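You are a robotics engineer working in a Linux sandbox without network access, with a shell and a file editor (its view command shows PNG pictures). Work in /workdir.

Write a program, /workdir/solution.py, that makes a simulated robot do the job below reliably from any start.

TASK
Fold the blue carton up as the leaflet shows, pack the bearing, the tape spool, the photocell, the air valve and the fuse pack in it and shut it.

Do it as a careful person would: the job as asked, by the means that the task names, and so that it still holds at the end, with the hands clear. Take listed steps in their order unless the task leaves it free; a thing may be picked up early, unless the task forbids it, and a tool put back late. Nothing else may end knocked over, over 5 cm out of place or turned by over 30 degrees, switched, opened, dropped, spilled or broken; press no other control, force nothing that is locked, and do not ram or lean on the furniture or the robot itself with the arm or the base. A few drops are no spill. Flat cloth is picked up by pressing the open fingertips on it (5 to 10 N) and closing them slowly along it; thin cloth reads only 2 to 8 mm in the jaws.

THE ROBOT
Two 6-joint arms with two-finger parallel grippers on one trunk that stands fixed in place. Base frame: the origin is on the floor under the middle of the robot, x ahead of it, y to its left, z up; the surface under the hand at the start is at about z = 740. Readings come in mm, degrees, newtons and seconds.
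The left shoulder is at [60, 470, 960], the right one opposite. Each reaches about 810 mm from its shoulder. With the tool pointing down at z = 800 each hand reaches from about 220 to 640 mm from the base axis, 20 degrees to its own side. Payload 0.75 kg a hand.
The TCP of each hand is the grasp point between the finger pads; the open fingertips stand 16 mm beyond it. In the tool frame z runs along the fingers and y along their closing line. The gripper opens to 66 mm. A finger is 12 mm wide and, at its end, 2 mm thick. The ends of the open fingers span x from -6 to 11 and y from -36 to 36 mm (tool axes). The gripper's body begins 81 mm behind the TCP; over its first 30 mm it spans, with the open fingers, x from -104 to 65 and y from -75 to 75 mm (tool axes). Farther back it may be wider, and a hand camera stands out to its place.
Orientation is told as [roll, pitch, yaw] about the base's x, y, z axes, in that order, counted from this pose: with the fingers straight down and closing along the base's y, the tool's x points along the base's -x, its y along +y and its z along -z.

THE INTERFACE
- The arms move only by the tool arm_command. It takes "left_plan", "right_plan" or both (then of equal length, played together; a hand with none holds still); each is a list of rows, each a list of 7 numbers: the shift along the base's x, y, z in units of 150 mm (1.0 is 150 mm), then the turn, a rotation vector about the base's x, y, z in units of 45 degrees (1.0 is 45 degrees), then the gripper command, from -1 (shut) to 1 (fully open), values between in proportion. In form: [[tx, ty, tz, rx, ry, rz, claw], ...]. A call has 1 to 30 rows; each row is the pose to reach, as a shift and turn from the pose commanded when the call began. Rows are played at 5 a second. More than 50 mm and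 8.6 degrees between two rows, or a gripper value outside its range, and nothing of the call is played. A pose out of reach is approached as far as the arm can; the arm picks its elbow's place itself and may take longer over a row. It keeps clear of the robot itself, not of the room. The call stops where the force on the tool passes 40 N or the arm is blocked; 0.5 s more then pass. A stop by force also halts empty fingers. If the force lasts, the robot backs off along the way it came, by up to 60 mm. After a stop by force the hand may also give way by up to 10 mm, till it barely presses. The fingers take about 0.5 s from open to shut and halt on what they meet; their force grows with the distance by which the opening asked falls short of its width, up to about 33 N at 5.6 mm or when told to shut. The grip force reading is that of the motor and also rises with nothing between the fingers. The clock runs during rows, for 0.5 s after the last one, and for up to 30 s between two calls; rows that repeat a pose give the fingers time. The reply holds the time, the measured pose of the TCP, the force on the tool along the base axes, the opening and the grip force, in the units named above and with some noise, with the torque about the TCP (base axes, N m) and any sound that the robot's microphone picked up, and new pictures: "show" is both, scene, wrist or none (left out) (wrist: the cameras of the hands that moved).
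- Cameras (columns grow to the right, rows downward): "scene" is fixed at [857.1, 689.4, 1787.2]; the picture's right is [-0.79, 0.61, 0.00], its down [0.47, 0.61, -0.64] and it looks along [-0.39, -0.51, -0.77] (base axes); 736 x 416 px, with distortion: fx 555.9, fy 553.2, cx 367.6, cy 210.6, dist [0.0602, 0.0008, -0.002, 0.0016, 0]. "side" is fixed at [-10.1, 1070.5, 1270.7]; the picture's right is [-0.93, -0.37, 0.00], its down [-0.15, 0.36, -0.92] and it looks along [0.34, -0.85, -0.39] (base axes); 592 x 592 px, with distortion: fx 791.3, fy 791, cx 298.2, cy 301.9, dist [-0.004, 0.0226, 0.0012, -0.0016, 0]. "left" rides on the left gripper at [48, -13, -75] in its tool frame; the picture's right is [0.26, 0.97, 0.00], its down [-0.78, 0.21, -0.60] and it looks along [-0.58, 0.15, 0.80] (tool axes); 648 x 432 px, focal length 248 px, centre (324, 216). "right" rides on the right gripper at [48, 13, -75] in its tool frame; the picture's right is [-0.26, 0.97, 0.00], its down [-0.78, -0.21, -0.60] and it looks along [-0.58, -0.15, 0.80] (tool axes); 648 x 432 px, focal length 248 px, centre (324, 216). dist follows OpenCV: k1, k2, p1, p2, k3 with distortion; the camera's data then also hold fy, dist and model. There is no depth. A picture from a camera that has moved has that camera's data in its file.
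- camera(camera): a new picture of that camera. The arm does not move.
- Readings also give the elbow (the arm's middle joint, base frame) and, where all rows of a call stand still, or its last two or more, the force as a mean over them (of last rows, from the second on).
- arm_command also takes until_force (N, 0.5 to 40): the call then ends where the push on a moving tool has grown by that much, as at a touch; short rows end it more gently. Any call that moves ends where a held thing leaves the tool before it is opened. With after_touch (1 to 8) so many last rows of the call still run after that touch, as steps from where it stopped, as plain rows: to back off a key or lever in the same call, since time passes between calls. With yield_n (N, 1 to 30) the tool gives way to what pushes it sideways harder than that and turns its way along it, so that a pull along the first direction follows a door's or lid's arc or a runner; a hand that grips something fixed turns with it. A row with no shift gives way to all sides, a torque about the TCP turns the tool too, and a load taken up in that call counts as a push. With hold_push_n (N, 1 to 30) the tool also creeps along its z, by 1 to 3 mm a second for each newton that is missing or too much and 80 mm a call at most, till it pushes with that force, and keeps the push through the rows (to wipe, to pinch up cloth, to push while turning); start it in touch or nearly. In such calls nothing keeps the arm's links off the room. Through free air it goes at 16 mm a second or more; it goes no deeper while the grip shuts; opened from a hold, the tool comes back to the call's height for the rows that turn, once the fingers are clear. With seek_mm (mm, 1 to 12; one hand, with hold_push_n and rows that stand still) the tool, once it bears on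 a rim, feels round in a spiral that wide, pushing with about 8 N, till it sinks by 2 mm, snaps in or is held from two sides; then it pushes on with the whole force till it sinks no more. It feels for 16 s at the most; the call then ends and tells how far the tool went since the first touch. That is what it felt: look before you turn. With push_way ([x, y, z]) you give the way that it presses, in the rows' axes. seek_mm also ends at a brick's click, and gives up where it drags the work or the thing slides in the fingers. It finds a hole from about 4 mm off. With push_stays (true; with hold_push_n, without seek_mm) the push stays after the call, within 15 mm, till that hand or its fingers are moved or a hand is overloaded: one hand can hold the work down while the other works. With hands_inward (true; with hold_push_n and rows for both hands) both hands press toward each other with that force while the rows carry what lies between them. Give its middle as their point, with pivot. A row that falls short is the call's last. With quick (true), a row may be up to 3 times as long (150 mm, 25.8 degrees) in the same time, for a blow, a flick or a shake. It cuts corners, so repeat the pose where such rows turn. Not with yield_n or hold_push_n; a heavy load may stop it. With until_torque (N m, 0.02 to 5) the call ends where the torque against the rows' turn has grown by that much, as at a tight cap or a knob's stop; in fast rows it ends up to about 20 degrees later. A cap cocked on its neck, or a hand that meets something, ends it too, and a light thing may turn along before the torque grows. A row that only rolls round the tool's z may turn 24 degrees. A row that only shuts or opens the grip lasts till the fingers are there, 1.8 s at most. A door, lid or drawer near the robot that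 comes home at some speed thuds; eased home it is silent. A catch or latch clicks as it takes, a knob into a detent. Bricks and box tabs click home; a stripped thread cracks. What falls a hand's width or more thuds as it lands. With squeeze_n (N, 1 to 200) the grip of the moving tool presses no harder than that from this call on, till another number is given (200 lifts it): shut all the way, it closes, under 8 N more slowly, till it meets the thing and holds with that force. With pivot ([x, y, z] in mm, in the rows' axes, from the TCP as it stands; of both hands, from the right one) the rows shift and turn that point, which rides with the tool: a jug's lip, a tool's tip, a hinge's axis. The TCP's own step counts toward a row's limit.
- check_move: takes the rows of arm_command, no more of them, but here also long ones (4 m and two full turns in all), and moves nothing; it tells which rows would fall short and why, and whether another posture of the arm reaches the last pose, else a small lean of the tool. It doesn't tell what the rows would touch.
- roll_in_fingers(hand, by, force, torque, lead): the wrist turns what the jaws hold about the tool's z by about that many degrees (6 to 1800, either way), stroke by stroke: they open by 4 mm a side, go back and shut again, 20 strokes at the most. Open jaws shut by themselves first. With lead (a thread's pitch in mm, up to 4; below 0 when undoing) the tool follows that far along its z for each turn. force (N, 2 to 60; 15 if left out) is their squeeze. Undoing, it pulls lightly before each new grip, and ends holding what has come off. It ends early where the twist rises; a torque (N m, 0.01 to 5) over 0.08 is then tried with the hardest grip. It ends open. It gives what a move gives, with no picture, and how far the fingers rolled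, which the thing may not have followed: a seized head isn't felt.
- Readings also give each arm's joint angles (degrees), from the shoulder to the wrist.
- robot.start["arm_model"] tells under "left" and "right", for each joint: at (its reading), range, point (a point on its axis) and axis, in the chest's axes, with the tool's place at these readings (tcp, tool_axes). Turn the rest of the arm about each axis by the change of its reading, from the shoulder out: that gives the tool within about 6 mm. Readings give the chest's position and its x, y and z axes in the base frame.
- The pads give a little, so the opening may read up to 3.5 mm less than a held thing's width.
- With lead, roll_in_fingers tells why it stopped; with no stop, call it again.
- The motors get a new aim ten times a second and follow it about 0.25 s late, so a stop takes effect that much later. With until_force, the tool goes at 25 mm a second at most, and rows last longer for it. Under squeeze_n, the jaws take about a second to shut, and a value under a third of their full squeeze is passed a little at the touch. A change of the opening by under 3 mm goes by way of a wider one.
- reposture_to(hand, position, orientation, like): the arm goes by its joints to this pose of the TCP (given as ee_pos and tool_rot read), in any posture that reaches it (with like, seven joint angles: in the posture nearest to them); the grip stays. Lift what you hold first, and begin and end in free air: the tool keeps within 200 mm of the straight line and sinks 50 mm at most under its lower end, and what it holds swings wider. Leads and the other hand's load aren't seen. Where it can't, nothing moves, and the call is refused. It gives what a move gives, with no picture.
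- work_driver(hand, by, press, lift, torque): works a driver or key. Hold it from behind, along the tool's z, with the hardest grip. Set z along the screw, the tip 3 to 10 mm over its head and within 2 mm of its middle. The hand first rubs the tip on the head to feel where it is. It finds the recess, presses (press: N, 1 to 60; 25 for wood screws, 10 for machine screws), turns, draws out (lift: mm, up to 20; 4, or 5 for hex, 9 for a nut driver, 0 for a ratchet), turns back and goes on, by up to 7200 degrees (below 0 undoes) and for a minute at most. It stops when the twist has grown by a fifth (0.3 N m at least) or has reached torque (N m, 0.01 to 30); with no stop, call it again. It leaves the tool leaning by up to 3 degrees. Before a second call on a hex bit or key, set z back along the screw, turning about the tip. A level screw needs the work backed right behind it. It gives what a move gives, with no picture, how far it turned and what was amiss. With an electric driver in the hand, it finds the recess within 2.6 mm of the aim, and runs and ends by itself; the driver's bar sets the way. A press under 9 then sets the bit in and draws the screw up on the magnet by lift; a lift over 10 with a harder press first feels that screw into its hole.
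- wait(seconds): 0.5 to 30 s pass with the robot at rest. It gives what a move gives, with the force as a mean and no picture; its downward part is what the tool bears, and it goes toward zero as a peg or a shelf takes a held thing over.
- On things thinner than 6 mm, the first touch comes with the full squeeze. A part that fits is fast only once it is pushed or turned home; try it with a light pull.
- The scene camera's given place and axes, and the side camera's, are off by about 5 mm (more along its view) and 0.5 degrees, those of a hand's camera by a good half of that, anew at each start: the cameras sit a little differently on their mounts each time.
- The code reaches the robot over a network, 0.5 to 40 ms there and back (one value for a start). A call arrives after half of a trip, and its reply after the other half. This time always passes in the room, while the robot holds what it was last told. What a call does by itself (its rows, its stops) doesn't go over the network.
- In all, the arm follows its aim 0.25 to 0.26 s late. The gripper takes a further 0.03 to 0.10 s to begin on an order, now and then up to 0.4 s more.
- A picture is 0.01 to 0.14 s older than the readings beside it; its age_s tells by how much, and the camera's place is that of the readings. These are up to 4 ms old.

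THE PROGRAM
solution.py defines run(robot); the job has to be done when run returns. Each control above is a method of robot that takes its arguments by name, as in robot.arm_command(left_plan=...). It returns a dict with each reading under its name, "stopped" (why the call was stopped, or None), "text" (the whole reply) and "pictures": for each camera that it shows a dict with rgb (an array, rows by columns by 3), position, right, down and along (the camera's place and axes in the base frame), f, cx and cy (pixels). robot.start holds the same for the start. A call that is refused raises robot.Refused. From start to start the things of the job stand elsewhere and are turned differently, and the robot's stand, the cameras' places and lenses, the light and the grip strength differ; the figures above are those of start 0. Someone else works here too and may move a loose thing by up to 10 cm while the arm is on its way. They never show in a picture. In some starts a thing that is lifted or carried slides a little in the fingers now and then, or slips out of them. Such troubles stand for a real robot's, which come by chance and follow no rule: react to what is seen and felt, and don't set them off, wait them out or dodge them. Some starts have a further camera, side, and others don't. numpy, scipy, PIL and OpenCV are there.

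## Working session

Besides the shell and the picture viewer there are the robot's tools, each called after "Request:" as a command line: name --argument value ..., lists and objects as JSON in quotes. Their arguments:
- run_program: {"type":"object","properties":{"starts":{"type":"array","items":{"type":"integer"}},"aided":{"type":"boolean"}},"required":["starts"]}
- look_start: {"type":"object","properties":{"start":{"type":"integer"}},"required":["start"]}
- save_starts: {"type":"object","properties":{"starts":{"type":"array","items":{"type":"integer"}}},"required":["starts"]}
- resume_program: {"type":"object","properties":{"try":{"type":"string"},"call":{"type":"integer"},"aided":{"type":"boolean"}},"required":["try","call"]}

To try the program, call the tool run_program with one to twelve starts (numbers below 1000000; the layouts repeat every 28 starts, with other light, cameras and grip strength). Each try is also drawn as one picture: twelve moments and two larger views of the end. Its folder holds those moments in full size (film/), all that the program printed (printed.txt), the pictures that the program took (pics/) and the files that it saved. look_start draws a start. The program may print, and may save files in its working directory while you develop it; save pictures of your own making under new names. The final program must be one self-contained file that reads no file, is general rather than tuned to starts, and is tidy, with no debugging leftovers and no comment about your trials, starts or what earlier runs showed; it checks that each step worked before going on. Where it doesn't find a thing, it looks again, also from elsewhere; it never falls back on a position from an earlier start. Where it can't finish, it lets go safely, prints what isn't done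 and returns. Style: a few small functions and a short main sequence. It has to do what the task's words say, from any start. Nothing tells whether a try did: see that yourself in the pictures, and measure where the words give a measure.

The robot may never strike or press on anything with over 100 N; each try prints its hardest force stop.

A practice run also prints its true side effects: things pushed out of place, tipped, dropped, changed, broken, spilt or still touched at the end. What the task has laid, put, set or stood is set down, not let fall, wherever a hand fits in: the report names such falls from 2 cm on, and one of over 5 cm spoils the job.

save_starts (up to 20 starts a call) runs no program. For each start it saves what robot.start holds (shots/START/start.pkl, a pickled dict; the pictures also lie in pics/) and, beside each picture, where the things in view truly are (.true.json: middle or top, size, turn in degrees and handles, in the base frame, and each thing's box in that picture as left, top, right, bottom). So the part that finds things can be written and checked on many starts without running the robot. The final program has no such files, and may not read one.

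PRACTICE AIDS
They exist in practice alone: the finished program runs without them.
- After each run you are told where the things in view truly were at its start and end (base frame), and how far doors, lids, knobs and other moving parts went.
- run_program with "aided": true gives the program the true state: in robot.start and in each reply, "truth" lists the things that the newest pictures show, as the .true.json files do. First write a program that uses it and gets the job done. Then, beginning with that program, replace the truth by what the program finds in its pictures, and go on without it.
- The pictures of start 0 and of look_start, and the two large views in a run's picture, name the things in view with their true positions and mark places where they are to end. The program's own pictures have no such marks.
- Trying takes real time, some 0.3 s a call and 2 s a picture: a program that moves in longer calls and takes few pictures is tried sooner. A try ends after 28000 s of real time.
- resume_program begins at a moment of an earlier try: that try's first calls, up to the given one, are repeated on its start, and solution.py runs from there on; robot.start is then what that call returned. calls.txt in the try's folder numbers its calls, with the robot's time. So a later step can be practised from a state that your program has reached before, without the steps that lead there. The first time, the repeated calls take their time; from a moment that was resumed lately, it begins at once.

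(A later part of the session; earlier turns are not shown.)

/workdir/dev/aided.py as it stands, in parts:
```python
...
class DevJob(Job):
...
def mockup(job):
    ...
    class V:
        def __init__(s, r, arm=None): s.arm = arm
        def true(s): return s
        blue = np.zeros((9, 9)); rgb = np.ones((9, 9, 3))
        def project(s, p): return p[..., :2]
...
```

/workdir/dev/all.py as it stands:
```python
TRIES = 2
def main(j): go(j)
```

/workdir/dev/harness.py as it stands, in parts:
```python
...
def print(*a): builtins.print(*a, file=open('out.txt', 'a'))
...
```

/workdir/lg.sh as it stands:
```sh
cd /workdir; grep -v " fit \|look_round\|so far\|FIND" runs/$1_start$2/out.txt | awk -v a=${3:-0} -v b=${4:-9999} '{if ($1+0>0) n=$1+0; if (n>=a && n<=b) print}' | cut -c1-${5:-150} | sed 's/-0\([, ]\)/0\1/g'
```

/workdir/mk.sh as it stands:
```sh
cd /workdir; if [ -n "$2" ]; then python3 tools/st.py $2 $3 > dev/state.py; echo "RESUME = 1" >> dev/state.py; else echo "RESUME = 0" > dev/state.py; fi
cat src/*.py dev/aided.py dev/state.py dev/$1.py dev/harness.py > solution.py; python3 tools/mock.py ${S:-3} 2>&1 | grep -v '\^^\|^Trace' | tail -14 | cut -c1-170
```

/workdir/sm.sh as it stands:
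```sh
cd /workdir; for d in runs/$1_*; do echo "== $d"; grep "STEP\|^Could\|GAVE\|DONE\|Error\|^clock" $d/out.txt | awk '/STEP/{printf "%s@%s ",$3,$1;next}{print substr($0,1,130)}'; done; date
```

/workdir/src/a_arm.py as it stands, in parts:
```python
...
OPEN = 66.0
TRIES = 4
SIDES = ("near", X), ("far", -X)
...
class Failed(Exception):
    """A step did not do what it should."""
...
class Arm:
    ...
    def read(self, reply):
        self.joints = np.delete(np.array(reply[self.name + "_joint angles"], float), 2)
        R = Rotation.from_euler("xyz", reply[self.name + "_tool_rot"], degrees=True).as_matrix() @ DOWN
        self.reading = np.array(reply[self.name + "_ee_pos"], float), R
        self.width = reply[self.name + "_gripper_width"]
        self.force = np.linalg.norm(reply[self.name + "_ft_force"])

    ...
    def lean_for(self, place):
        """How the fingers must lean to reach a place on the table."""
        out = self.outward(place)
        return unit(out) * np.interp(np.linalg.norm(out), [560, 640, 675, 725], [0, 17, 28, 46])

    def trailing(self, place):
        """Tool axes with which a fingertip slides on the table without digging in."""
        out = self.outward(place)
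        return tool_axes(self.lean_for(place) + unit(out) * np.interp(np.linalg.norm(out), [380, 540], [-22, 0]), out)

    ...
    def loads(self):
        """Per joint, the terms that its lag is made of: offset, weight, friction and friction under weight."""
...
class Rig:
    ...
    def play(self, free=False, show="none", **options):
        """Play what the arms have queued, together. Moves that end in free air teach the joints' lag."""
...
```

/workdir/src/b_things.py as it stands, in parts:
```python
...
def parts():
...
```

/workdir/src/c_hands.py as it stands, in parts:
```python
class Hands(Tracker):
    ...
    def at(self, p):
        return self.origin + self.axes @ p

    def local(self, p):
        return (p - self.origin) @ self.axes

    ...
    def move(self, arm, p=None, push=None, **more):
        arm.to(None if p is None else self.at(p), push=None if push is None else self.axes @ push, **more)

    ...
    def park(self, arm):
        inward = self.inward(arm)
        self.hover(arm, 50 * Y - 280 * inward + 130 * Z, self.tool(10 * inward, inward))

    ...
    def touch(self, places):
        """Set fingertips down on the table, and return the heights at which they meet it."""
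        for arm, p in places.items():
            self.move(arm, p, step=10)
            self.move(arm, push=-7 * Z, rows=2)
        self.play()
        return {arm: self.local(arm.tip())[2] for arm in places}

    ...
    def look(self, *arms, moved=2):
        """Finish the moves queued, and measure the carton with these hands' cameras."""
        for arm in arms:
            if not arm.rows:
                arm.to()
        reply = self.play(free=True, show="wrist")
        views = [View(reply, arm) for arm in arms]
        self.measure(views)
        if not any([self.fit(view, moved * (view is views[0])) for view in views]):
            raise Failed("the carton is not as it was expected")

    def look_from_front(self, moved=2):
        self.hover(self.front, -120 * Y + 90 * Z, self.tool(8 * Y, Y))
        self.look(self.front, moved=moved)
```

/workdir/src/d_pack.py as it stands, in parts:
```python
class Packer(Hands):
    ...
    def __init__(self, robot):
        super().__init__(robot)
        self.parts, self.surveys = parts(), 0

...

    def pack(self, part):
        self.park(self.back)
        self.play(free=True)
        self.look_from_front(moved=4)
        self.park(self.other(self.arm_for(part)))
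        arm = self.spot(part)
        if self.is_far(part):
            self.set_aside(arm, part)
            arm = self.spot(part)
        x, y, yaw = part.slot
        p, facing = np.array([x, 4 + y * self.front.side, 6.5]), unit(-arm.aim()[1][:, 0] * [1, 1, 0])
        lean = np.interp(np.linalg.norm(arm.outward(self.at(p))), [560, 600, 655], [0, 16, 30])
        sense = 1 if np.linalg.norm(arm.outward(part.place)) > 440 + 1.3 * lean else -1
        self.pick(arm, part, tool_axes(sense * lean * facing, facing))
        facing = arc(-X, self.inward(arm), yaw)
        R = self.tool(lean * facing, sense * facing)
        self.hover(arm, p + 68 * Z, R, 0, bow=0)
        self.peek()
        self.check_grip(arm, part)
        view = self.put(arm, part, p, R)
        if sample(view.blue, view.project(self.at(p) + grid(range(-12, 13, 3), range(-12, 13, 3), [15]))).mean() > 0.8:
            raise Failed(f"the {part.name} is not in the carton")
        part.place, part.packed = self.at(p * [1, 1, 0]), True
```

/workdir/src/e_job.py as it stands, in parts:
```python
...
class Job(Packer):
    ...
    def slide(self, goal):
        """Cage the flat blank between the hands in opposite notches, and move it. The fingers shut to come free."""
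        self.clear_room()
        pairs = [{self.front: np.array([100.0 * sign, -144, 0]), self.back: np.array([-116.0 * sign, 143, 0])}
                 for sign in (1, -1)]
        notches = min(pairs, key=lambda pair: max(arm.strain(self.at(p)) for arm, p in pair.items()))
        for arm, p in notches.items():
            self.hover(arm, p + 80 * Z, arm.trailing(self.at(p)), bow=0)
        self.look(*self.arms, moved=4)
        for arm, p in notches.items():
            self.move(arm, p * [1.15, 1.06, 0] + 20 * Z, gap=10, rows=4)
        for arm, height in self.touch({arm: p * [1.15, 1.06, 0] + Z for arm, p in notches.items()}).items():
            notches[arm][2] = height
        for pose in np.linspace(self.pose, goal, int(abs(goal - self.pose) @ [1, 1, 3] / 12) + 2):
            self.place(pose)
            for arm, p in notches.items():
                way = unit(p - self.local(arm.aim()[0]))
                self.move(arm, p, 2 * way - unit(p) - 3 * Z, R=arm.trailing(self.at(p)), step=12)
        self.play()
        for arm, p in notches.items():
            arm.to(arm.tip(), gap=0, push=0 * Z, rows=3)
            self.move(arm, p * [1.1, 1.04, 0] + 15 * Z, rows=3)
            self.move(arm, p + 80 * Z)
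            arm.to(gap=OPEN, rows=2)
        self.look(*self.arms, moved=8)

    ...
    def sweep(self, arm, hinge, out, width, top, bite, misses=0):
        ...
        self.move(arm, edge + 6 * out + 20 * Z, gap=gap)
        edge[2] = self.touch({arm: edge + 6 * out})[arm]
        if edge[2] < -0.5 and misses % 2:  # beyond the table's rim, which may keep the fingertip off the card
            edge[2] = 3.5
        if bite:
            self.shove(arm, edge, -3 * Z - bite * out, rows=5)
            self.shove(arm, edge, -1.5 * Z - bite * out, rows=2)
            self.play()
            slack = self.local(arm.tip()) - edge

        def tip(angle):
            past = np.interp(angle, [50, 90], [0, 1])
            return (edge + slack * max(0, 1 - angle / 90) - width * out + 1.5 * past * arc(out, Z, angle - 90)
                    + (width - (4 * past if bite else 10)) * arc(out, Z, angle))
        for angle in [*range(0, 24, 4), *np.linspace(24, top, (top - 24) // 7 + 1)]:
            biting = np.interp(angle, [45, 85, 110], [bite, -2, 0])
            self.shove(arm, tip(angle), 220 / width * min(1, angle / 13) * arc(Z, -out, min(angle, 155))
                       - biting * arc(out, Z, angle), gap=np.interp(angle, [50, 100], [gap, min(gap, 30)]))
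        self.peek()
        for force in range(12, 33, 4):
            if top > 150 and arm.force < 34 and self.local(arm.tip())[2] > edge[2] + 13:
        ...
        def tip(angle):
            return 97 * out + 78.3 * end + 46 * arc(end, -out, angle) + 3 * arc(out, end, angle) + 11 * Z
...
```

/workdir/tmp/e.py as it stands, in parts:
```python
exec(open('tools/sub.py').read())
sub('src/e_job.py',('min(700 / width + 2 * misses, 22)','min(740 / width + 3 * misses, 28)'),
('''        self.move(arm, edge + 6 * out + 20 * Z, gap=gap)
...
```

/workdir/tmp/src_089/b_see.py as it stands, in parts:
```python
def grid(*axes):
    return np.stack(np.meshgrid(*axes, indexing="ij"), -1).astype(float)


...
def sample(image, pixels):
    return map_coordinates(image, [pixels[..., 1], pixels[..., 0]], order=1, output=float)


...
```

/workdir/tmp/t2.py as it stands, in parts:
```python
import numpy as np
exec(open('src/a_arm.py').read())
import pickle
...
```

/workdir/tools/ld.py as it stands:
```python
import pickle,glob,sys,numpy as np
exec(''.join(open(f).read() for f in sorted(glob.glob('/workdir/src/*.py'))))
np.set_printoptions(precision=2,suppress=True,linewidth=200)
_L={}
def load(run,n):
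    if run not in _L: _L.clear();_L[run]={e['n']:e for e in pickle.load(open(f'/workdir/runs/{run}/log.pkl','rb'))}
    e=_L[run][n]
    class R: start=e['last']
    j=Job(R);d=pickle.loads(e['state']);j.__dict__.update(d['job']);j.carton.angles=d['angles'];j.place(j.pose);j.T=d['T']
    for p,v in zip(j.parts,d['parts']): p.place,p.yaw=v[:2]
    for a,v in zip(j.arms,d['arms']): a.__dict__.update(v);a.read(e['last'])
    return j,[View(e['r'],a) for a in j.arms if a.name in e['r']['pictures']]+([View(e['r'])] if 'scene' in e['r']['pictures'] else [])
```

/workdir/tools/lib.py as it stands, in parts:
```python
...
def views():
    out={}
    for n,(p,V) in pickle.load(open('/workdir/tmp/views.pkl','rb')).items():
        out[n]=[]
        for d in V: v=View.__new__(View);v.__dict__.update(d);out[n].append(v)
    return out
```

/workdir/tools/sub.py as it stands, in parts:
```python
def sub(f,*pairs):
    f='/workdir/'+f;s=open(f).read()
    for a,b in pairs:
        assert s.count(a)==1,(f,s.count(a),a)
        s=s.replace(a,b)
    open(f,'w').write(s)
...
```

View /workdir/tmp/m.png

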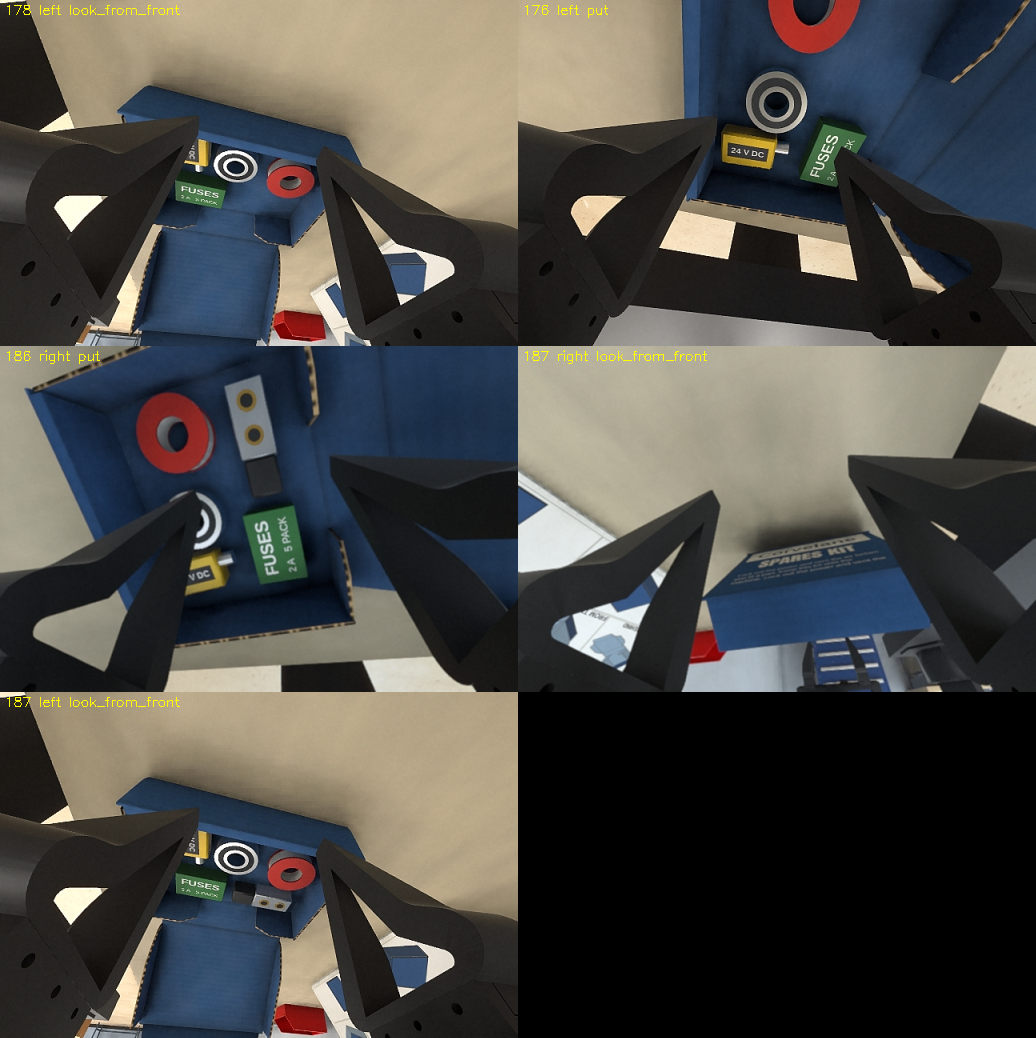

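```bash
cd /workdir && cat > tmp/ed.py <<'EOF'
exec(open('tools/sub.py').read())
sub('src/a_arm.py', ('TRIES = 4', 'TRIES = 5'), ('[560, 640, 675, 725], [0, 17, 28, 46]', '[550, 640, 675, 725], [0, 17, 28, 46]'))
sub('src/c_hands.py',
 ('return self.origin + self.axes @ p', 'return self.origin + p @ self.axes.T'),
 ('''            raise Failed("the carton is not as it was expected")
''', '''            raise Failed("the carton is not as it was expected")
        return views[0].true()
'''),
 ('        self.look(self.front, moved=moved)\n', '        return self.look(self.front, moved=moved)\n'),
 ('self.parts, self.surveys = parts(), 0', 'self.parts, self.surveys, self.covered_before = parts(), 0, {}'),
 ('''    def pack(self, part):
        self.park(self.back)
        self.play(free=True)
        self.look_from_front(moved=4)
''', '''    def carry_in(self, part):
'''),
 ('''        part.place, part.packed = self.at(p * [1, 1, 0]), True
''', '''        part.place = self.at(p * [1, 1, 0])

    def pack(self, part):
        """Put the part in the tray, unless it has slipped in there already and covers more of the floor."""
        self.park(self.back)
        self.play(free=True)
        view = self.look_from_front(moved=4)
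        floor = view.project(self.at(grid(range(-88, 89), range(-70, 71), [15])))
        covered = sample(~view.blue & ~view.arm.fingers, floor).sum()
        if covered < self.covered_before.setdefault(part.name, covered) + 700:
            self.carry_in(part)
        part.packed = True
'''))
sub('src/e_job.py',
 ('''        for arm, p in notches.items():
            self.move(arm, p * [1.15, 1.06, 0] + 20 * Z, gap=10, rows=4)
        for arm, height in self.touch({arm: p * [1.15, 1.06, 0] + Z for arm, p in notches.items()}).items():
''', '''        starts = {arm: p * [1.15, 1.06, 0] + Z for arm, p in notches.items()}
        for arm, p in starts.items():
            self.move(arm, p + 19 * Z, R=arm.trailing(self.at(p)), gap=10, rows=4)
        for arm, height in self.touch(starts).items():
'''),
 ('''            slack = self.local(arm.tip()) - edge
''', '''            slack = self.local(arm.tip()) - edge
        else:
            edge[2] += 2.5
            self.move(arm, edge + 6 * out, 0 * Z, rows=2)
'''))
sub('dev/aided.py', ("def __init__(s, r, arm=None): s.arm = arm", "def __init__(s, r, arm=None): s.arm = arm"), ("blue = np.zeros((9, 9));", "blue = np.zeros((9, 9), bool);"))
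EOF
python3 tmp/ed.py && sed -i 's/^TRIES = 2/TRIES = 3/' dev/all.py && sh mk.sh all && cat > tmp/cov.py <<'EOF'
exec(open('tools/ld.py').read())
for run in ['092_start113','092_start114','092_start117','092_start124','092_start137']:
    load(run,1); o=[]
    for n,e in _L[run].items():
        if n>100 and e['tag']=='look_from_front' and pickle.loads(e['state'])['job'].get('step',0)>=10:
            j,V=load(run,n); view=[v for v in V if v.arm is j.front][0].true()
            floor = view.project(j.at(grid(range(-88, 89), range(-70, 71), [15])))
            o.append(int(sample(~view.blue & ~view.arm.fingers, floor).sum()))
    print(run,o)
EOF
python3 tmp/cov.py; sh mockall.sh
```

```text
ok 500:25 502:17 507:20 513:12,8 514:6 515:10 517:0,2,3 520:14,7
fold_sides.fold.sweep.touch right limit (15,[32,65,47,44,58,-75]):x26
fold_sides.fold right limit (18,[32,63,42,42,62,-71]):x16 (18,[32,64,45,43,60,-73]):x10
fold_wings.fold.sweep.touch right limit (16,[40,23,136,110,21,-158]):x26
fold_wings.fold.sweep right limit (17,[40,23,135,109,21,-157]):x26
pack.put.lower right limit (16,[59,64,40,-22,63,67]):16,23,25 (19,[59,63,43,-23,62,-111]):x23
pack.put right limit (14,[59,65,40,-22,63,67]):16,23,25 (16,[59,64,42,-23,62,-111]):x23
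clear_room.set_aside.pick.lower left limit (14,[23,65,43,-2,35,1]):23 (15,[36,65,41,0,47,0]):26 (16,[16,64,42,0,44,0]):4 (16,[33,64,41,0,51,0]):1 (19,[25,63,42,0,51,30]):13
clear_room.set_aside.pick left limit (11,[23,66,43,-2,35,1]):23 (12,[36,65,40,0,46,0]):26 (14,[16,65,42,0,43,0]):4 (14,[33,65,40,0,50,0]):1 (17,[25,64,42,0,50,30]):13 (19,[16,63,42,0,59,0]):7
fold_sides.fold.sweep right limit (16,[32,64,48,44,57,-76]):x10
pack.pick left limit (15,[21,64,39,0,75,45]):25 (19,[25,63,41,0,74,0]):12
centre.slide.touch right limit (15,[28,65,39,0,66,-1]):2 (15,[39,64,40,0,65,-1]):15 (15,[46,65,40,0,61,-2]):9 (16,[32,64,40,0,63,-2]):22 (6,[14,67,34,0,68,0]):26 (6,[25,67,34,0,66,-1]):23
fold_sides.fold.sweep.touch left limit (15,[32,65,47,44,58,-75]):20,26
fold_sides.fold left limit (18,[32,63,42,42,62,-71]):20 (18,[32,64,45,43,60,-73]):26
fold_wings.fold.sweep.touch left limit (16,[40,23,136,110,21,-158]):20,26
fold_wings.fold.sweep left limit (17,[40,23,135,109,21,-157]):20,26
pack.put left limit (20,[59,63,46,-26,51,-121]):20,26
clear_room.set_aside.pick right limit (20,[22,63,42,0,56,-50]):24
pack.pick.lower left limit (17,[21,64,39,0,76,45]):25
centre.slide left limit (14,[64,65,40,0,55,0]):26
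fold_sides.fold.sweep left limit (16,[32,64,48,44,57,-76]):26
centre.slide right limit (19,[47,63,41,0,60,-1]):9Traceback (most recent call last):
  File "/workdir/tmp/ed.py", line 3, in <module>
    sub('src/c_hands.py',
    ~~~^^^^^^^^^^^^^^^^^^
     ('return self.origin + self.axes @ p', 'return self.origin + p @ self.axes.T'),
     ^^^^^^^^^^^^^^^^^^^^^^^^^^^^^^^^^^^^^^^^^^^^^^^^^^^^^^^^^^^^^^^^^^^^^^^^^^^^^^^
    ...<24 lines>...
            part.packed = True
            ^^^^^^^^^^^^^^^^^^
    '''))
    ^^^^^
  File "<string>", line 4, in sub
AssertionError: ('/workdir/src/c_hands.py', 0, 'self.parts, self.surveys = parts(), 0')
python3.13: can't open file '/workdir/tmp/cov.py': [Errno 2] No such file or directory
```

```bash
cd /workdir && python3 - <<'EOF'
s=open('tmp/ed.py').read()
s=s.replace("sub('src/a_arm.py'","#sub('src/a_arm.py'").replace(""" ('self.parts, self.surveys = parts""",""" )
sub('src/d_pack.py', ('self.parts, self.surveys = parts""")
open('tmp/ed.py','w').write(s)
EOF
grep -c "p @ self.axes.T" src/c_hands.py
cat > tmp/cov.py <<'EOF'
exec(open('tools/ld.py').read())
for run in ['092_start113','092_start114','092_start117','092_start124','092_start137']:
    load(run,1); o=[]
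    for n,e in _L[run].items():
        if n>100 and e['tag']=='look_from_front' and pickle.loads(e['state'])['job'].get('step',0)>=10:
            j,V=load(run,n); view=[v for v in V if v.arm is j.front][0].true()
            floor = view.project(j.at(grid(range(-88, 89), range(-70, 71), [15])))
            o.append(int(sample(~view.blue & ~view.arm.fingers, floor).sum()))
    print(run,o)
EOF
python3 tmp/ed.py && sed -i 's/^TRIES = 2/TRIES = 3/' dev/all.py && sh mk.sh all | tail -1 && python3 tmp/cov.py && sh mockall.sh | grep -v "fold_\|pack.p\|set_aside"
```

```text
0
  pack.carry_in.put right limit (16, [59, 64, 42, -23, 62, -111])
092_start113 [83, 3843, 4761, 8033, 10170, 14308]
092_start114 [206, 3623, 5222, 8306, 10965, 15016]
092_start117 [82, 3488, 4982, 8616, 10853, 14658]
092_start124 [99, 3370, 4802, 8254, 10185, 13878]
092_start137 [148, 3649, 5371, 8778, 11164, 15234]
ok 500:25 503:17 507:20 513:6,8 514:12 516:0,10 517:2,3 520:14
pack.carry_in.put.lower right limit (16,[59,64,40,-22,63,67]):16,23,25 (19,[59,63,43,-23,62,-111]):x23
pack.carry_in.put right limit (14,[59,65,40,-22,63,67]):16,23,25 (16,[59,64,42,-23,62,-111]):x23
pack.carry_in.pick left limit (15,[21,64,39,0,75,45]):25 (19,[25,63,41,0,74,0]):12
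pack.carry_in.put left limit (20,[59,63,46,-26,51,-121]):20,26
centre.slide.touch right limit (19,[26,63,43,0,58,0]):23 (19,[46,63,43,0,58,0]):9
pack.carry_in.pick.lower left limit (17,[21,64,39,0,76,45]):25
centre.slide.touch left limit (14,[66,65,40,0,55,0]):26
centre.slide left limit (14,[64,65,40,0,55,0]):26
```

Request:
run_program --starts '[138,139,140,143,144,146,148,150,151,153,154,163]' --aided true

```text
start 138: the simulator could not run this start; take another

start 139: the program ran to its end; ended at 751 s after 223 calls; force stops 0; side effects: none; picture: runs/093_start139/film.png
truly, at the start (base frame, mm): blue carton middle [415.0, 121.0, 741.0], turned -172.0 degrees; bearing middle [291.0, 333.0, 749.0], turned 12.0 degrees; blue carton inside top [415.0, 119.0, 743.0], turned -172.0 degrees; tape spool middle [348.0, 459.0, 749.0], turned -111.0 degrees; photocell middle [483.0, 406.0, 749.0], turned 145.0 degrees; air valve middle [315.0, -281.0, 750.0], turned -108.0 degrees; fuse pack middle [475.0, -258.0, 749.0], turned -84.0 degrees; blue carton right back ear middle [311.0, -1.0, 741.0], turned to 0.0 degrees (shut 90.0, open 0.0); blue carton right lid wing middle [336.0, -103.0, 741.0], turned to 0.0 degrees (shut 90.0, open 0.0); blue carton back wall middle [430.0, 16.0, 741.0], turned to -0.0 degrees (shut 90.0, open 0.0); blue carton lid middle [445.0, -83.0, 741.0], turned to 0.0 degrees (shut 90.0, open 0.0); blue carton right side middle [295.0, 103.0, 741.0], turned to 0.0 degrees (shut 90.0, open 0.0); blue carton lid flap middle [459.0, -178.0, 741.0], turned to 0.0 degrees (shut 90.0, open 0.0); blue carton inner wall middle [391.0, 279.0, 741.0], turned to 0.0 degrees (shut 90.0, open 0.0); blue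 carton wall top middle [395.0, 252.0, 741.0], turned to -0.0 degrees (shut 90.0, open 0.0); blue carton front wall middle [399.0, 225.0, 741.0], turned to -0.0 degrees (shut 90.0, open 0.0)
truly, at the end (base frame, mm): blue carton middle [388.0, 76.0, 741.0], turned -176.0 degrees; bearing middle [383.0, 100.0, 752.0], turned -132.0 degrees; blue carton inside top [388.0, 75.0, 743.0], turned -176.0 degrees; tape spool middle [443.0, 98.0, 752.0], turned 62.0 degrees; photocell middle [334.0, 104.0, 752.0], turned -84.0 degrees; air valve middle [428.0, 39.0, 753.0], turned 3.0 degrees; fuse pack middle [347.0, 37.0, 752.0], turned -176.0 degrees; blue carton wall top middle [382.0, 155.0, 789.0], turned to 93.4 degrees (shut 90.0, open 0.0); blue carton front wall middle [382.0, 158.0, 766.0], turned to 89.4 degrees (shut 90.0, open 0.0); blue carton inner wall middle [383.0, 151.0, 766.0], turned to 85.7 degrees (shut 90.0, open 0.0); blue carton lid flap middle [383.0, 146.0, 763.0], turned to 84.7 degrees (shut 90.0, open 0.0); blue carton right front ear middle [316.0, 150.0, 765.0], turned to 89.6 degrees (shut 90.0, open 0.0); blue carton left front ear middle [449.0, 159.0, 765.0], turned to 89.6 degrees (shut 90.0, open 0.0); blue carton lid middle [388.0, 69.0, 786.0], turned to 94.9 degrees (shut 90.0, open 0.0); blue carton right side middle [292.0, 70.0, 766.0], turned to 90.9 degrees (shut 90.0, open 0.0); blue carton right lid wing middle [297.0, 65.0, 768.0], turned to 90.2 degrees (shut 90.0, open 0.0)
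truly, parts that move: blue carton right back ear turns from 90 (shut) to 0 (open) degrees: 0 at the start, -78.8 to 172 on the way, 89.5 at the end; blue carton right lid wing turns from 90 (shut) to 0 (open) degrees: 0 at the start, 0 to 172 on the way, 90.2 at the end; blue carton back wall turns from 90 (shut) to 0 (open) degrees: -0 at the start, -2.3 to 90.6 on the way, 87.5 at the end; blue carton lid turns from 90 (shut) to 0 (open) degrees: 0 at the start, -0.2 to 95 on the way, 94.9 at the end; blue carton right side turns from 90 (shut) to 0 (open) degrees: 0 at the start, 0 to 161.5 on the way, 90.9 at the end; blue carton lid flap turns from 90 (shut) to 0 (open) degrees: 0 at the start, -0.1 to 132.4 on the way, 84.7 at the end; blue carton inner wall turns from 90 (shut) to 0 (open) degrees: 0 at the start, -0.1 to 100.8 on the way, 85.7 at the end; blue carton wall top turns from 90 (shut) to 0 (open) degrees: -0 at the start, -0.1 to 94.1 on the way, 93.4 at the end

start 140: the simulator could not run this start; take another

start 143: the simulator could not run this start; take another

start 144: the simulator could not run this start; take another

start 146: the simulator could not run this start; take another

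start 148: the simulator could not run this start; take another

start 150: the program ran to its end; ended at 836 s after 234 calls; force stops 2, the hardest at 40 N; side effects: none; picture: runs/093_start150/film.png
truly, at the start (base frame, mm): blue carton middle [436.0, -68.0, 741.0], turned -165.0 degrees; bearing middle [372.0, 333.0, 749.0], turned 23.0 degrees; blue carton inside top [436.0, -69.0, 743.0], turned -165.0 degrees; tape spool middle [530.0, 277.0, 749.0], turned 35.0 degrees; photocell middle [524.0, 192.0, 749.0], turned -17.0 degrees; air valve middle [373.0, -436.0, 750.0], turned 42.0 degrees; fuse pack middle [296.0, -416.0, 749.0], turned 92.0 degrees; blue carton inner wall middle [395.0, 87.0, 741.0], turned to 0.0 degrees (shut 90.0, open 0.0); blue carton wall top middle [402.0, 61.0, 741.0], turned to -0.0 degrees (shut 90.0, open 0.0); blue carton front wall middle [409.0, 35.0, 741.0], turned to -0.0 degrees (shut 90.0, open 0.0); blue carton right front ear middle [292.0, 5.0, 741.0], turned to -0.0 degrees (shut 90.0, open 0.0); blue carton right side middle [319.0, -98.0, 741.0], turned to 0.0 degrees (shut 90.0, open 0.0); blue carton right back ear middle [346.0, -200.0, 741.0], turned to 0.0 degrees (shut 90.0, open 0.0); blue carton left front ear middle [525.0, 67.0, 741.0], turned to -0.0 degrees (shut 90.0, open 0.0); blue carton back wall middle [463.0, -170.0, 741.0], turned to -0.0 degrees (shut 90.0, open 0.0); blue carton right lid wing middle [382.0, -298.0, 741.0], turned to 0.0 degrees (shut 90.0, open 0.0)
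truly, at the end (base frame, mm): blue carton middle [408.0, 79.0, 741.0], turned -176.0 degrees; bearing middle [402.0, 104.0, 752.0], turned -131.0 degrees; blue carton inside top [408.0, 78.0, 743.0], turned -176.0 degrees; tape spool middle [461.0, 102.0, 752.0], turned 46.0 degrees; photocell middle [355.0, 110.0, 752.0], turned -87.0 degrees; air valve middle [449.0, 40.0, 753.0], turned -176.0 degrees; blue carton wall top middle [403.0, 158.0, 789.0], turned to 94.3 degrees (shut 90.0, open 0.0); blue carton front wall middle [403.0, 161.0, 766.0], turned to 89.4 degrees (shut 90.0, open 0.0); blue carton inner wall middle [403.0, 154.0, 765.0], turned to 84.9 degrees (shut 90.0, open 0.0); blue carton lid flap middle [404.0, 149.0, 763.0], turned to 84.8 degrees (shut 90.0, open 0.0); blue carton right front ear middle [337.0, 153.0, 765.0], turned to 89.6 degrees (shut 90.0, open 0.0); blue carton left front ear middle [470.0, 162.0, 765.0], turned to 89.6 degrees (shut 90.0, open 0.0); blue carton lid middle [409.0, 72.0, 786.0], turned to 94.9 degrees (shut 90.0, open 0.0); blue carton right side middle [312.0, 73.0, 766.0], turned to 91.0 degrees (shut 90.0, open 0.0); blue carton right lid wing middle [317.0, 69.0, 768.0], turned to 90.1 degrees (shut 90.0, open 0.0); blue carton back wall middle [413.0, -3.0, 766.0], turned to 87.6 degrees (shut 90.0, open 0.0)
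truly, parts that move: blue carton inner wall turns from 90 (shut) to 0 (open) degrees: 0 at the start, 0 to 109.2 on the way, 84.9 at the end; blue carton wall top turns from 90 (shut) to 0 (open) degrees: -0 at the start, -0.1 to 94.8 on the way, 94.3 at the end; blue carton front wall turns from 90 (shut) to 0 (open) degrees: -0 at the start, -0.1 to 90.7 on the way, 89.4 at the end; blue carton right front ear turns from 90 (shut) to 0 (open) degrees: -0 at the start, -78.9 to 169.7 on the way, 89.6 at the end; blue carton right side turns from 90 (shut) to 0 (open) degrees: 0 at the start, 0 to 161.3 on the way, 91 at the end; blue carton right back ear turns from 90 (shut) to 0 (open) degrees: 0 at the start, -78.8 to 172 on the way, 90 at the end; blue carton left front ear turns from 90 (shut) to 0 (open) degrees: -0 at the start, -74.2 to 166.5 on the way, 89.6 at the end; blue carton back wall turns from 90 (shut) to 0 (open) degrees: -0 at the start, -2.4 to 90.6 on the way, 87.6 at the end

start 151: the simulator could not run this start; take another

start 153: the program ran to its end; ended at 926 s after 279 calls; force stops 0; side effects: none; picture: runs/093_start153/film.png
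truly, at the start (base frame, mm): blue carton middle [410.0, 84.0, 741.0], turned -165.0 degrees; bearing middle [324.0, 394.0, 749.0], turned 119.0 degrees; blue carton inside top [411.0, 82.0, 743.0], turned -165.0 degrees; tape spool middle [503.0, 351.0, 749.0], turned -20.0 degrees; photocell middle [654.0, 186.0, 749.0], turned 3.0 degrees; air valve middle [378.0, -344.0, 750.0], turned 74.0 degrees; fuse pack middle [476.0, -331.0, 749.0], turned -36.0 degrees; blue carton inner wall middle [368.0, 238.0, 741.0], turned to 0.0 degrees (shut 90.0, open 0.0); blue carton wall top middle [375.0, 212.0, 741.0], turned to -0.0 degrees (shut 90.0, open 0.0); blue carton front wall middle [382.0, 186.0, 741.0], turned to -0.0 degrees (shut 90.0, open 0.0); blue carton right front ear middle [265.0, 155.0, 741.0], turned to -0.0 degrees (shut 90.0, open 0.0); blue carton right back ear middle [322.0, -50.0, 741.0], turned to 0.0 degrees (shut 90.0, open 0.0); blue carton left front ear middle [498.0, 220.0, 741.0], turned to -0.0 degrees (shut 90.0, open 0.0); blue carton right lid wing middle [360.0, -147.0, 741.0], turned to 0.0 degrees (shut 90.0, open 0.0); blue carton back wall middle [438.0, -18.0, 741.0], turned to -0.0 degrees (shut 90.0, open 0.0); blue carton right side middle [294.0, 52.0, 741.0], turned to 0.0 degrees (shut 90.0, open 0.0)
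truly, at the end (base frame, mm): blue carton middle [398.0, 111.0, 741.0], turned -179.0 degrees; bearing middle [393.0, 130.0, 752.0], turned -44.0 degrees; blue carton inside top [398.0, 109.0, 743.0], turned -179.0 degrees; tape spool middle [453.0, 130.0, 752.0], turned -18.0 degrees; photocell middle [345.0, 140.0, 752.0], turned 91.0 degrees; air valve middle [433.0, 21.0, 754.0], turned 179.0 degrees; fuse pack middle [351.0, 73.0, 752.0], turned -180.0 degrees; blue carton lid flap middle [403.0, -165.0, 811.0], turned to 66.0 degrees (shut 90.0, open 0.0); blue carton lid middle [402.0, -91.0, 767.0], turned to 16.7 degrees (shut 90.0, open 0.0); blue carton wall top middle [397.0, 190.0, 789.0], turned to 94.3 degrees (shut 90.0, open 0.0); blue carton left lid wing middle [493.0, -87.0, 786.0], turned to 92.2 degrees (shut 90.0, open 0.0); blue carton right lid wing middle [310.0, -90.0, 786.0], turned to 90.8 degrees (shut 90.0, open 0.0); blue carton front wall middle [397.0, 193.0, 766.0], turned to 89.4 degrees (shut 90.0, open 0.0); blue carton inner wall middle [397.0, 186.0, 765.0], turned to 84.8 degrees (shut 90.0, open 0.0); blue carton left front ear middle [464.0, 191.0, 765.0], turned to 89.6 degrees (shut 90.0, open 0.0); blue carton back wall middle [400.0, 5.0, 742.0], turned to 1.8 degrees (shut 90.0, open 0.0)
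truly, parts that move: blue carton inner wall turns from 90 (shut) to 0 (open) degrees: 0 at the start, 0 to 100.9 on the way, 84.8 at the end; blue carton wall top turns from 90 (shut) to 0 (open) degrees: -0 at the start, -0 to 94.9 on the way, 94.3 at the end; blue carton front wall turns from 90 (shut) to 0 (open) degrees: -0 at the start, -0.1 to 90.6 on the way, 89.4 at the end; blue carton right front ear turns from 90 (shut) to 0 (open) degrees: -0 at the start, -78.8 to 169.4 on the way, 89.6 at the end; blue carton right back ear turns from 90 (shut) to 0 (open) degrees: 0 at the start, -78.9 to 172 on the way, 87.3 at the end; blue carton left front ear turns from 90 (shut) to 0 (open) degrees: -0 at the start, -76.6 to 165.8 on the way, 89.6 at the end; blue carton right lid wing turns from 90 (shut) to 0 (open) degrees: 0 at the start, 0 to 172 on the way, 90.8 at the end; blue carton back wall turns from 90 (shut) to 0 (open) degrees: -0 at the start, -2.4 to 78.7 on the way, 1.8 at the end

start 154: the simulator could not run this start; take another

start 163: the program ran to its end; ended at 843 s after 240 calls; force stops 2, the hardest at 45 N; side effects: none; picture: runs/093_start163/film.png
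truly, at the start (base frame, mm): blue carton middle [477.0, -56.0, 741.0], turned -175.0 degrees; bearing middle [450.0, 419.0, 749.0], turned 63.0 degrees; blue carton inside top [478.0, -57.0, 743.0], turned -175.0 degrees; tape spool middle [703.0, 198.0, 749.0], turned -156.0 degrees; photocell middle [653.0, 113.0, 749.0], turned 179.0 degrees; air valve middle [540.0, -524.0, 750.0], turned 96.0 degrees; fuse pack middle [384.0, -483.0, 749.0], turned 37.0 degrees; blue carton right back ear middle [367.0, -171.0, 741.0], turned to 0.0 degrees (shut 90.0, open 0.0); blue carton right lid wing middle [386.0, -274.0, 741.0], turned to 0.0 degrees (shut 90.0, open 0.0); blue carton back wall middle [487.0, -161.0, 741.0], turned to -0.0 degrees (shut 90.0, open 0.0); blue carton lid middle [496.0, -261.0, 741.0], turned to 0.0 degrees (shut 90.0, open 0.0); blue carton right side middle [357.0, -67.0, 741.0], turned to 0.0 degrees (shut 90.0, open 0.0); blue carton lid flap middle [505.0, -357.0, 741.0], turned to 0.0 degrees (shut 90.0, open 0.0); blue carton left lid wing middle [606.0, -254.0, 741.0], turned to 0.0 degrees (shut 90.0, open 0.0); blue carton right front ear middle [348.0, 40.0, 741.0], turned to -0.0 degrees (shut 90.0, open 0.0); blue carton left back ear middle [607.0, -150.0, 741.0], turned to 0.0 degrees (shut 90.0, open 0.0)
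truly, at the end (base frame, mm): blue carton middle [414.0, 83.0, 741.0], turned 176.0 degrees; bearing middle [414.0, 106.0, 752.0], turned -113.0 degrees; blue carton inside top [414.0, 81.0, 743.0], turned 176.0 degrees; tape spool middle [473.0, 97.0, 752.0], turned 152.0 degrees; photocell middle [367.0, 119.0, 752.0], turned -93.0 degrees; air valve middle [451.0, 37.0, 753.0], turned 177.0 degrees; fuse pack middle [367.0, 52.0, 752.0], turned 175.0 degrees; blue carton wall top middle [420.0, 161.0, 789.0], turned to 94.2 degrees (shut 90.0, open 0.0); blue carton front wall middle [420.0, 165.0, 766.0], turned to 89.4 degrees (shut 90.0, open 0.0); blue carton inner wall middle [419.0, 158.0, 765.0], turned to 85.0 degrees (shut 90.0, open 0.0); blue carton lid flap middle [419.0, 153.0, 766.0], turned to 85.9 degrees (shut 90.0, open 0.0); blue carton right front ear middle [353.0, 166.0, 765.0], turned to 89.6 degrees (shut 90.0, open 0.0); blue carton left front ear middle [486.0, 157.0, 765.0], turned to 89.6 degrees (shut 90.0, open 0.0); blue carton lid middle [414.0, 76.0, 788.0], turned to 93.8 degrees (shut 90.0, open 0.0); blue carton right side middle [319.0, 89.0, 766.0], turned to 91.6 degrees (shut 90.0, open 0.0); blue carton right lid wing middle [323.0, 85.0, 769.0], turned to 90.7 degrees (shut 90.0, open 0.0)
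truly, parts that move: blue carton right back ear turns from 90 (shut) to 0 (open) degrees: 0 at the start, -78.9 to 172 on the way, 90 at the end; blue carton right lid wing turns from 90 (shut) to 0 (open) degrees: 0 at the start, 0 to 172 on the way, 90.7 at the end; blue carton back wall turns from 90 (shut) to 0 (open) degrees: -0 at the start, -2.4 to 90.6 on the way, 89 at the end; blue carton lid turns from 90 (shut) to 0 (open) degrees: 0 at the start, -0.2 to 93.8 on the way, 93.8 at the end; blue carton right side turns from 90 (shut) to 0 (open) degrees: 0 at the start, 0 to 161.6 on the way, 91.6 at the end; blue carton lid flap turns from 90 (shut) to 0 (open) degrees: 0 at the start, 0 to 132 on the way, 85.9 at the end; blue carton left lid wing turns from 90 (shut) to 0 (open) degrees: 0 at the start, 0 to 172 on the way, 89.9 at the end; blue carton right front ear turns from 90 (shut) to 0 (open) degrees: -0 at the start, -78.9 to 169.8 on the way, 89.6 at the end
```

```bash
cd /workdir && sh sm.sh 093 2>&1; ls runs/093_start138 2>&1 | head; df -h /workdir /tmp | cat; free -g; du -sh runs
```

```text
== runs/093_start138
0@0 == runs/093_start139
0@0 1@20 2@24 3@58 4@66 5@77 6@98 7@101 8@125 9@142 10@147 11@156 12@165 Could not pack the fuse pack: the fuse pack is not in the fingers
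13@190 14@199 15@209 DONE
clock 751.1
== runs/093_start140
0@0 == runs/093_start143
0@0 == runs/093_start144
0@0 == runs/093_start146
0@0 == runs/093_start148
0@0 == runs/093_start150
0@0 1@14 2@18 3@52 4@58 5@67 Could not fold the front wall over them: stopped in row 11 (right hand): the force on the tool passed its limit at 40 N (the readi
6@111 7@114 8@134 Could not fold the lid's flap: stopped in row 7 (right hand): the force on the tool passed its limit at 40 N (the readings are fro
9@167 10@172 11@181 12@190 13@200 14@209 15@220 DONE
clock 835.9
== runs/093_start151
0@0 == runs/093_start153
0@0 1@26 2@30 3@64 4@70 5@80 6@97 7@100 8@120 Could not fold the lid's flap: the lid does not stay up
9@202 10@207 11@216 12@225 13@235 14@244 15@254 Could not shut the lid: the carton is not as it was expected
DONE
clock 925.5
== runs/093_start154
0@0 1@15 == runs/093_start163
0@0 1@20 2@24 3@63 4@69 5@78 6@99 7@102 Could not fold the lid's wings: stopped in row 7 (right hand): the force on the tool passed its limit at 45 N (the readings are fr
8@141 Could not fold the lid's flap: stopped in row 7 (right hand): the force on the tool passed its limit at 40 N (the readings are fro
9@174 10@179 11@188 12@197 13@208 14@217 15@226 DONE
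clock 843.0
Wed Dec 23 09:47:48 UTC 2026
out.txt
pics
printed.txt
solution.py
Filesystem      Size  Used Avail Use% Mounted on
/dev/vda        252G   15G   68G  18% /
/dev/vda        252G   15G   68G  18% /
               total        used        free      shared  buff/cache   available
Mem:               3           0           2           0           0           3
Swap:              0           0           0
12G	runs
```

```bash
cd /workdir && sh lg.sh 093 153 250 280 170; echo; sh lg.sh 093 153 120 150 130
```

```text
250 pick r 50,361,3 e 0,-1,-1 F 0,0,2 w25/23
251 carry_in r -38,43,71 e 0,1,-3 F 8,9,0 w25/23 [398, 111, 741, -178, 0] bw=21 l=16
252 put r -38,42,50 e 0,0,-2 F -1,-1,2 w25/23
253 lower r -39,40,18 e -1,-2,5 F 3,4,6 w26/23
254 put r -10,41,75 e 1,0,-1 F -7,-10,-4 w66/0 bw=0 lbe=102
254 STEP 15 shut the lid 848.5
255 look_from_front r 0,329,131 e 0,-1,1 F -1,-1,4 w66/0 l 0,-120,90 e 0,0,0 F 4,-4,2 w66/0
255 FIT l BAD (42, -103) pose 401,60,184 err 3,-51,2 wob 0,0,-1
Could not shut the lid: the carton is not as it was expected
256 let_go l 0,-130,196 e 0,0,-1 F 0,1,-4 w66/0
257 let_go r 0,340,199 e 0,-1,-1 F 0,0,-5 w66/0
266 look_from_front r 0,329,130 e 0,-1,0 F 0,0,3 w66/0 l 1,-120,91 e 1,0,1 F -2,0,3 w66/0
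266 FIT l ok (315, 287) pose 404,112,181 err 6,1,-1 wob 0,0,0
267 hold l -59,-80,93 e 1,0,0 F 5,-1,3 w0/18
268 hold l -59,-80,52 e 1,0,0 F 6,-2,13 w0/18
269 shut_lid r 26,79,180 e  F 6,7,0 w0/18
270 shut_lid r 23,36,75 e 3,-1,-3 F -7,-7,-3 w0/18
271 shut_lid r 24,36,70 e 4,0,-4 F 8,7,1 w66/0 [398, 111, 741, -179, 0] bw=2 lbe=92
272 shut_lid r 24,31,66 e 4,-1,-4 F 5,6,1 w66/0 l 0,-100,96 e 0,1,0 F 1,0,2 w0/18
273 shut_lid l 12,-48,85 e 12,14,3 F 4,-2,3 w0/18
274 shut_lid r 24,28,57 e 4,-1,-4 F 7,10,1 w66/0 l 10,-53,60 e 10,16,4 F -1,0,3 w0/17
275 shut_lid l -1,-94,70 e -1,1,0 F -5,2,-5 w0/18
276 shut_lid r 23,34,31 e 3,8,-20 F 8,11,1 w66/0
277 shut_lid l 5,-56,46 e 5,-1,-4 F 4,-3,8 w0/17
278 shut_lid r 21,26,119 e 1,-1,-1 F 1,0,-4 w66/0
279 shut_lid r 0,329,131 e 0,-1,1 F -6,-3,0 w66/0 l 1,-230,130 e 1,0,0 F 4,0,0 w66/0
279 FIT l ok (315, 261) pose 404,111,181 err 6,0,0 wob 0,0,0 bw 99/2 l 79/17 f 51/66
DONE
clock 925.5

120 fold r -136,255,71 e 1,1,-1 F 6,2,2 w66/0 l 4,206,4 e 0,2,0 F 2,-3,22 w0/18 llw=92
120 FIT r ok (236, 226) pose 399,72,182 err 5,1,1 wob 0,0,0 fw 94/92
120 STEP 8 fold the lid's flap 394.3
121 hold_tray r 0,330,130 e 0,0,0 F -7,-4,-2 w66/0
122 hold l -1,-10,47 e -1,0,2 F -1,1,3 w0/18
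123 hold l -1,-10,4 e -1,0,0 F 1,-3,20 w0/18
124 fold r -1,328,73 e -1,-1,1 F -2,0,2 w66/0 [394, 71, 741, -179, 0]
124 FIT r ok (210, 207) pose 400,71,181 err 6,0,0 wob 0,0,0 l -0/0 bw 1/0 f -2/0
125 touch r -2,328,6 e -2,0,5 F 8,2,24 w16/0 l 0,-10,4 e -1,0,0 F 4,-3,18 w0/17
126 sweep r 7,309,7 e 7,-13,1 F 1,0,-3 w16/0 l 0,-11,5 e -1,0,0 F 2,-8,20 w0/17
127 sweep r 13,249,139 e 9,-10,-4 F 0,-1,-5 w16/0 l 0,-10,5 e -1,0,0 F 3,-7,21 w0/17 [394, 70, 741, -179, 0]
128 fold r 2,328,72 e 2,-1,0 F 6,2,2 w66/0 l 0,-10,5 e -1,1,0 F 6,-5,21 w0/17
128 FIT r ok (184, 178) pose 400,71,181 err 6,1,0 wob 0,0,0 l -0/0 bw 0/0 f -1/0
129 touch r -2,329,7 e -2,0,6 F 7,2,23 w16/0 l -1,-11,5 e -2,0,0 F 3,-2,20 w0/17
130 sweep r 10,305,7 e 10,-18,1 F 2,1,-5 w16/0 l 0,-11,5 e -1,1,0 F 4,-8,19 w0/17
131 sweep r 17,245,138 e 12,-12,-5 F 1,1,-5 w16/0 l -1,-10,5 e -1,1,0 F 4,-7,20 w0/17
132 fold r 1,328,72 e 1,0,0 F 4,2,3 w65/0 l -1,-10,5 e -2,1,0 F 3,-2,20 w0/17
132 FIT r ok (183, 176) pose 400,70,181 err 6,0,0 wob 0,0,0 l -0/0 bw 0/0 f -1/0
133 touch r -4,329,5 e -4,1,4 F 6,2,21 w16/0 l -1,-11,4 e -2,1,0 F 1,0,19 w0/17
134 sweep r -1,321,5 e -1,-1,0 F 1,11,-2 w17/3 l -1,-11,4 e -2,1,0 F -1,-8,21 w0/17
135 sweep r 14,250,136 e 15,-16,-6 F 1,0,-6 w16/0 l -1,-10,4 e -2,1,0 F 1,-5,19 w0/18 [394, 69, 741, -179, 0]
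136 fold r 0,328,73 e 0,0,1 F 2,1,2 w66/0 l -1,-10,4 e -2,2,0 F 1,0,18 w0/18
136 FIT r ok (185, 176) pose 400,69,181 err 6,0,0 wob 0,0,0 l -1/0 bw 1/0 f -1/-0
137 touch r -2,329,6 e -2,0,5 F 7,3,22 w16/0 l -1,-11,4 e -2,2,0 F -1,2,16 w0/17
138 sweep r 1,321,6 e 1,-1,0 F 0,14,-3 w18/4 l 0,-11,5 e -1,1,0 F 2,-11,19 w0/18
139 sweep r 18,248,135 e 18,-18,-7 F 0,0,-5 w16/0 l 0,-10,5 e -1,2,0 F 4,-9,19 w0/18 [394, 68, 741, -179, 0]
140 fold r 1,328,72 e 1,0,0 F 3,2,1 w66/0 l 0,-10,4 e -1,2,0 F -3,0,20 w0/18
140 FIT r ok (185, 179) pose 400,69,181 err 6,1,0 wob 0,0,0 l -0/0 bw 0/0 f -1/-0
141 touch r -2,329,6 e -2,1,5 F 6,2,23 w16/0 l 0,-10,5 e -2,3,0 F -2,3,20 w0/17
142 sweep r 1,322,6 e 1,-1,0 F 2,16,-2 w18/4 l 0,-11,5 e -1,2,0 F 0,-10,21 w0/18
143 sweep r 22,245,133 e 22,-21,-9 F 0,0,-5 w16/0 l 0,-10,5 e -1,3,0 F 3,-8,19 w0/17
144 fold r -1,328,74 e -1,-1,2 F 0,1,2 w66/0 l 0,-10,4 e -2,3,0 F 0,1,21 w0/18 [394, 67, 741, -179, 0]
144 FIT r ok (210, 204) pose 401,68,181 err 7,1,0 wob 0,0,0 l -1/0 bw 1/0 f -1/-0
145 touch r -4,329,6 e -4,0,5 F 5,1,21 w15/0 l 0,-10,4 e -2,4,0 F 2,0,20 w0/18
146 sweep r 21,285,9 e 21,-37,3 F 1,0,-4 w15/0 l 1,-9,5 e -1,4,0 F -4,-6,19 w0/18
147 sweep r 35,225,133 e 24,-22,-10 F 1,0,-6 w15/0 l 1,-9,5 e -1,5,0 F 2,-7,21 w0/17 [394, 66, 741, -179, 0]
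148 fold r 1,329,72 e 1,0,0 F 5,2,1 w66/0 l 1,-9,5 e -1,5,0 F 1,2,21 w0/17
148 FIT r ok (179, 171) pose 399,66,181 err 5,0,0 wob 0,0,0 l -0/0 bw 1/0 f -2/-0
149 touch r -1,327,7 e -1,-1,6 F 8,3,23 w14/0 l -1,-10,4 e -1,5,0 F -1,4,20 w0/17
150 sweep r 23,283,9 e 23,-40,3 F 1,1,-5 w16/0 l 0,-10,5 e -1,5,0 F -2,-9,22 w0/17
```

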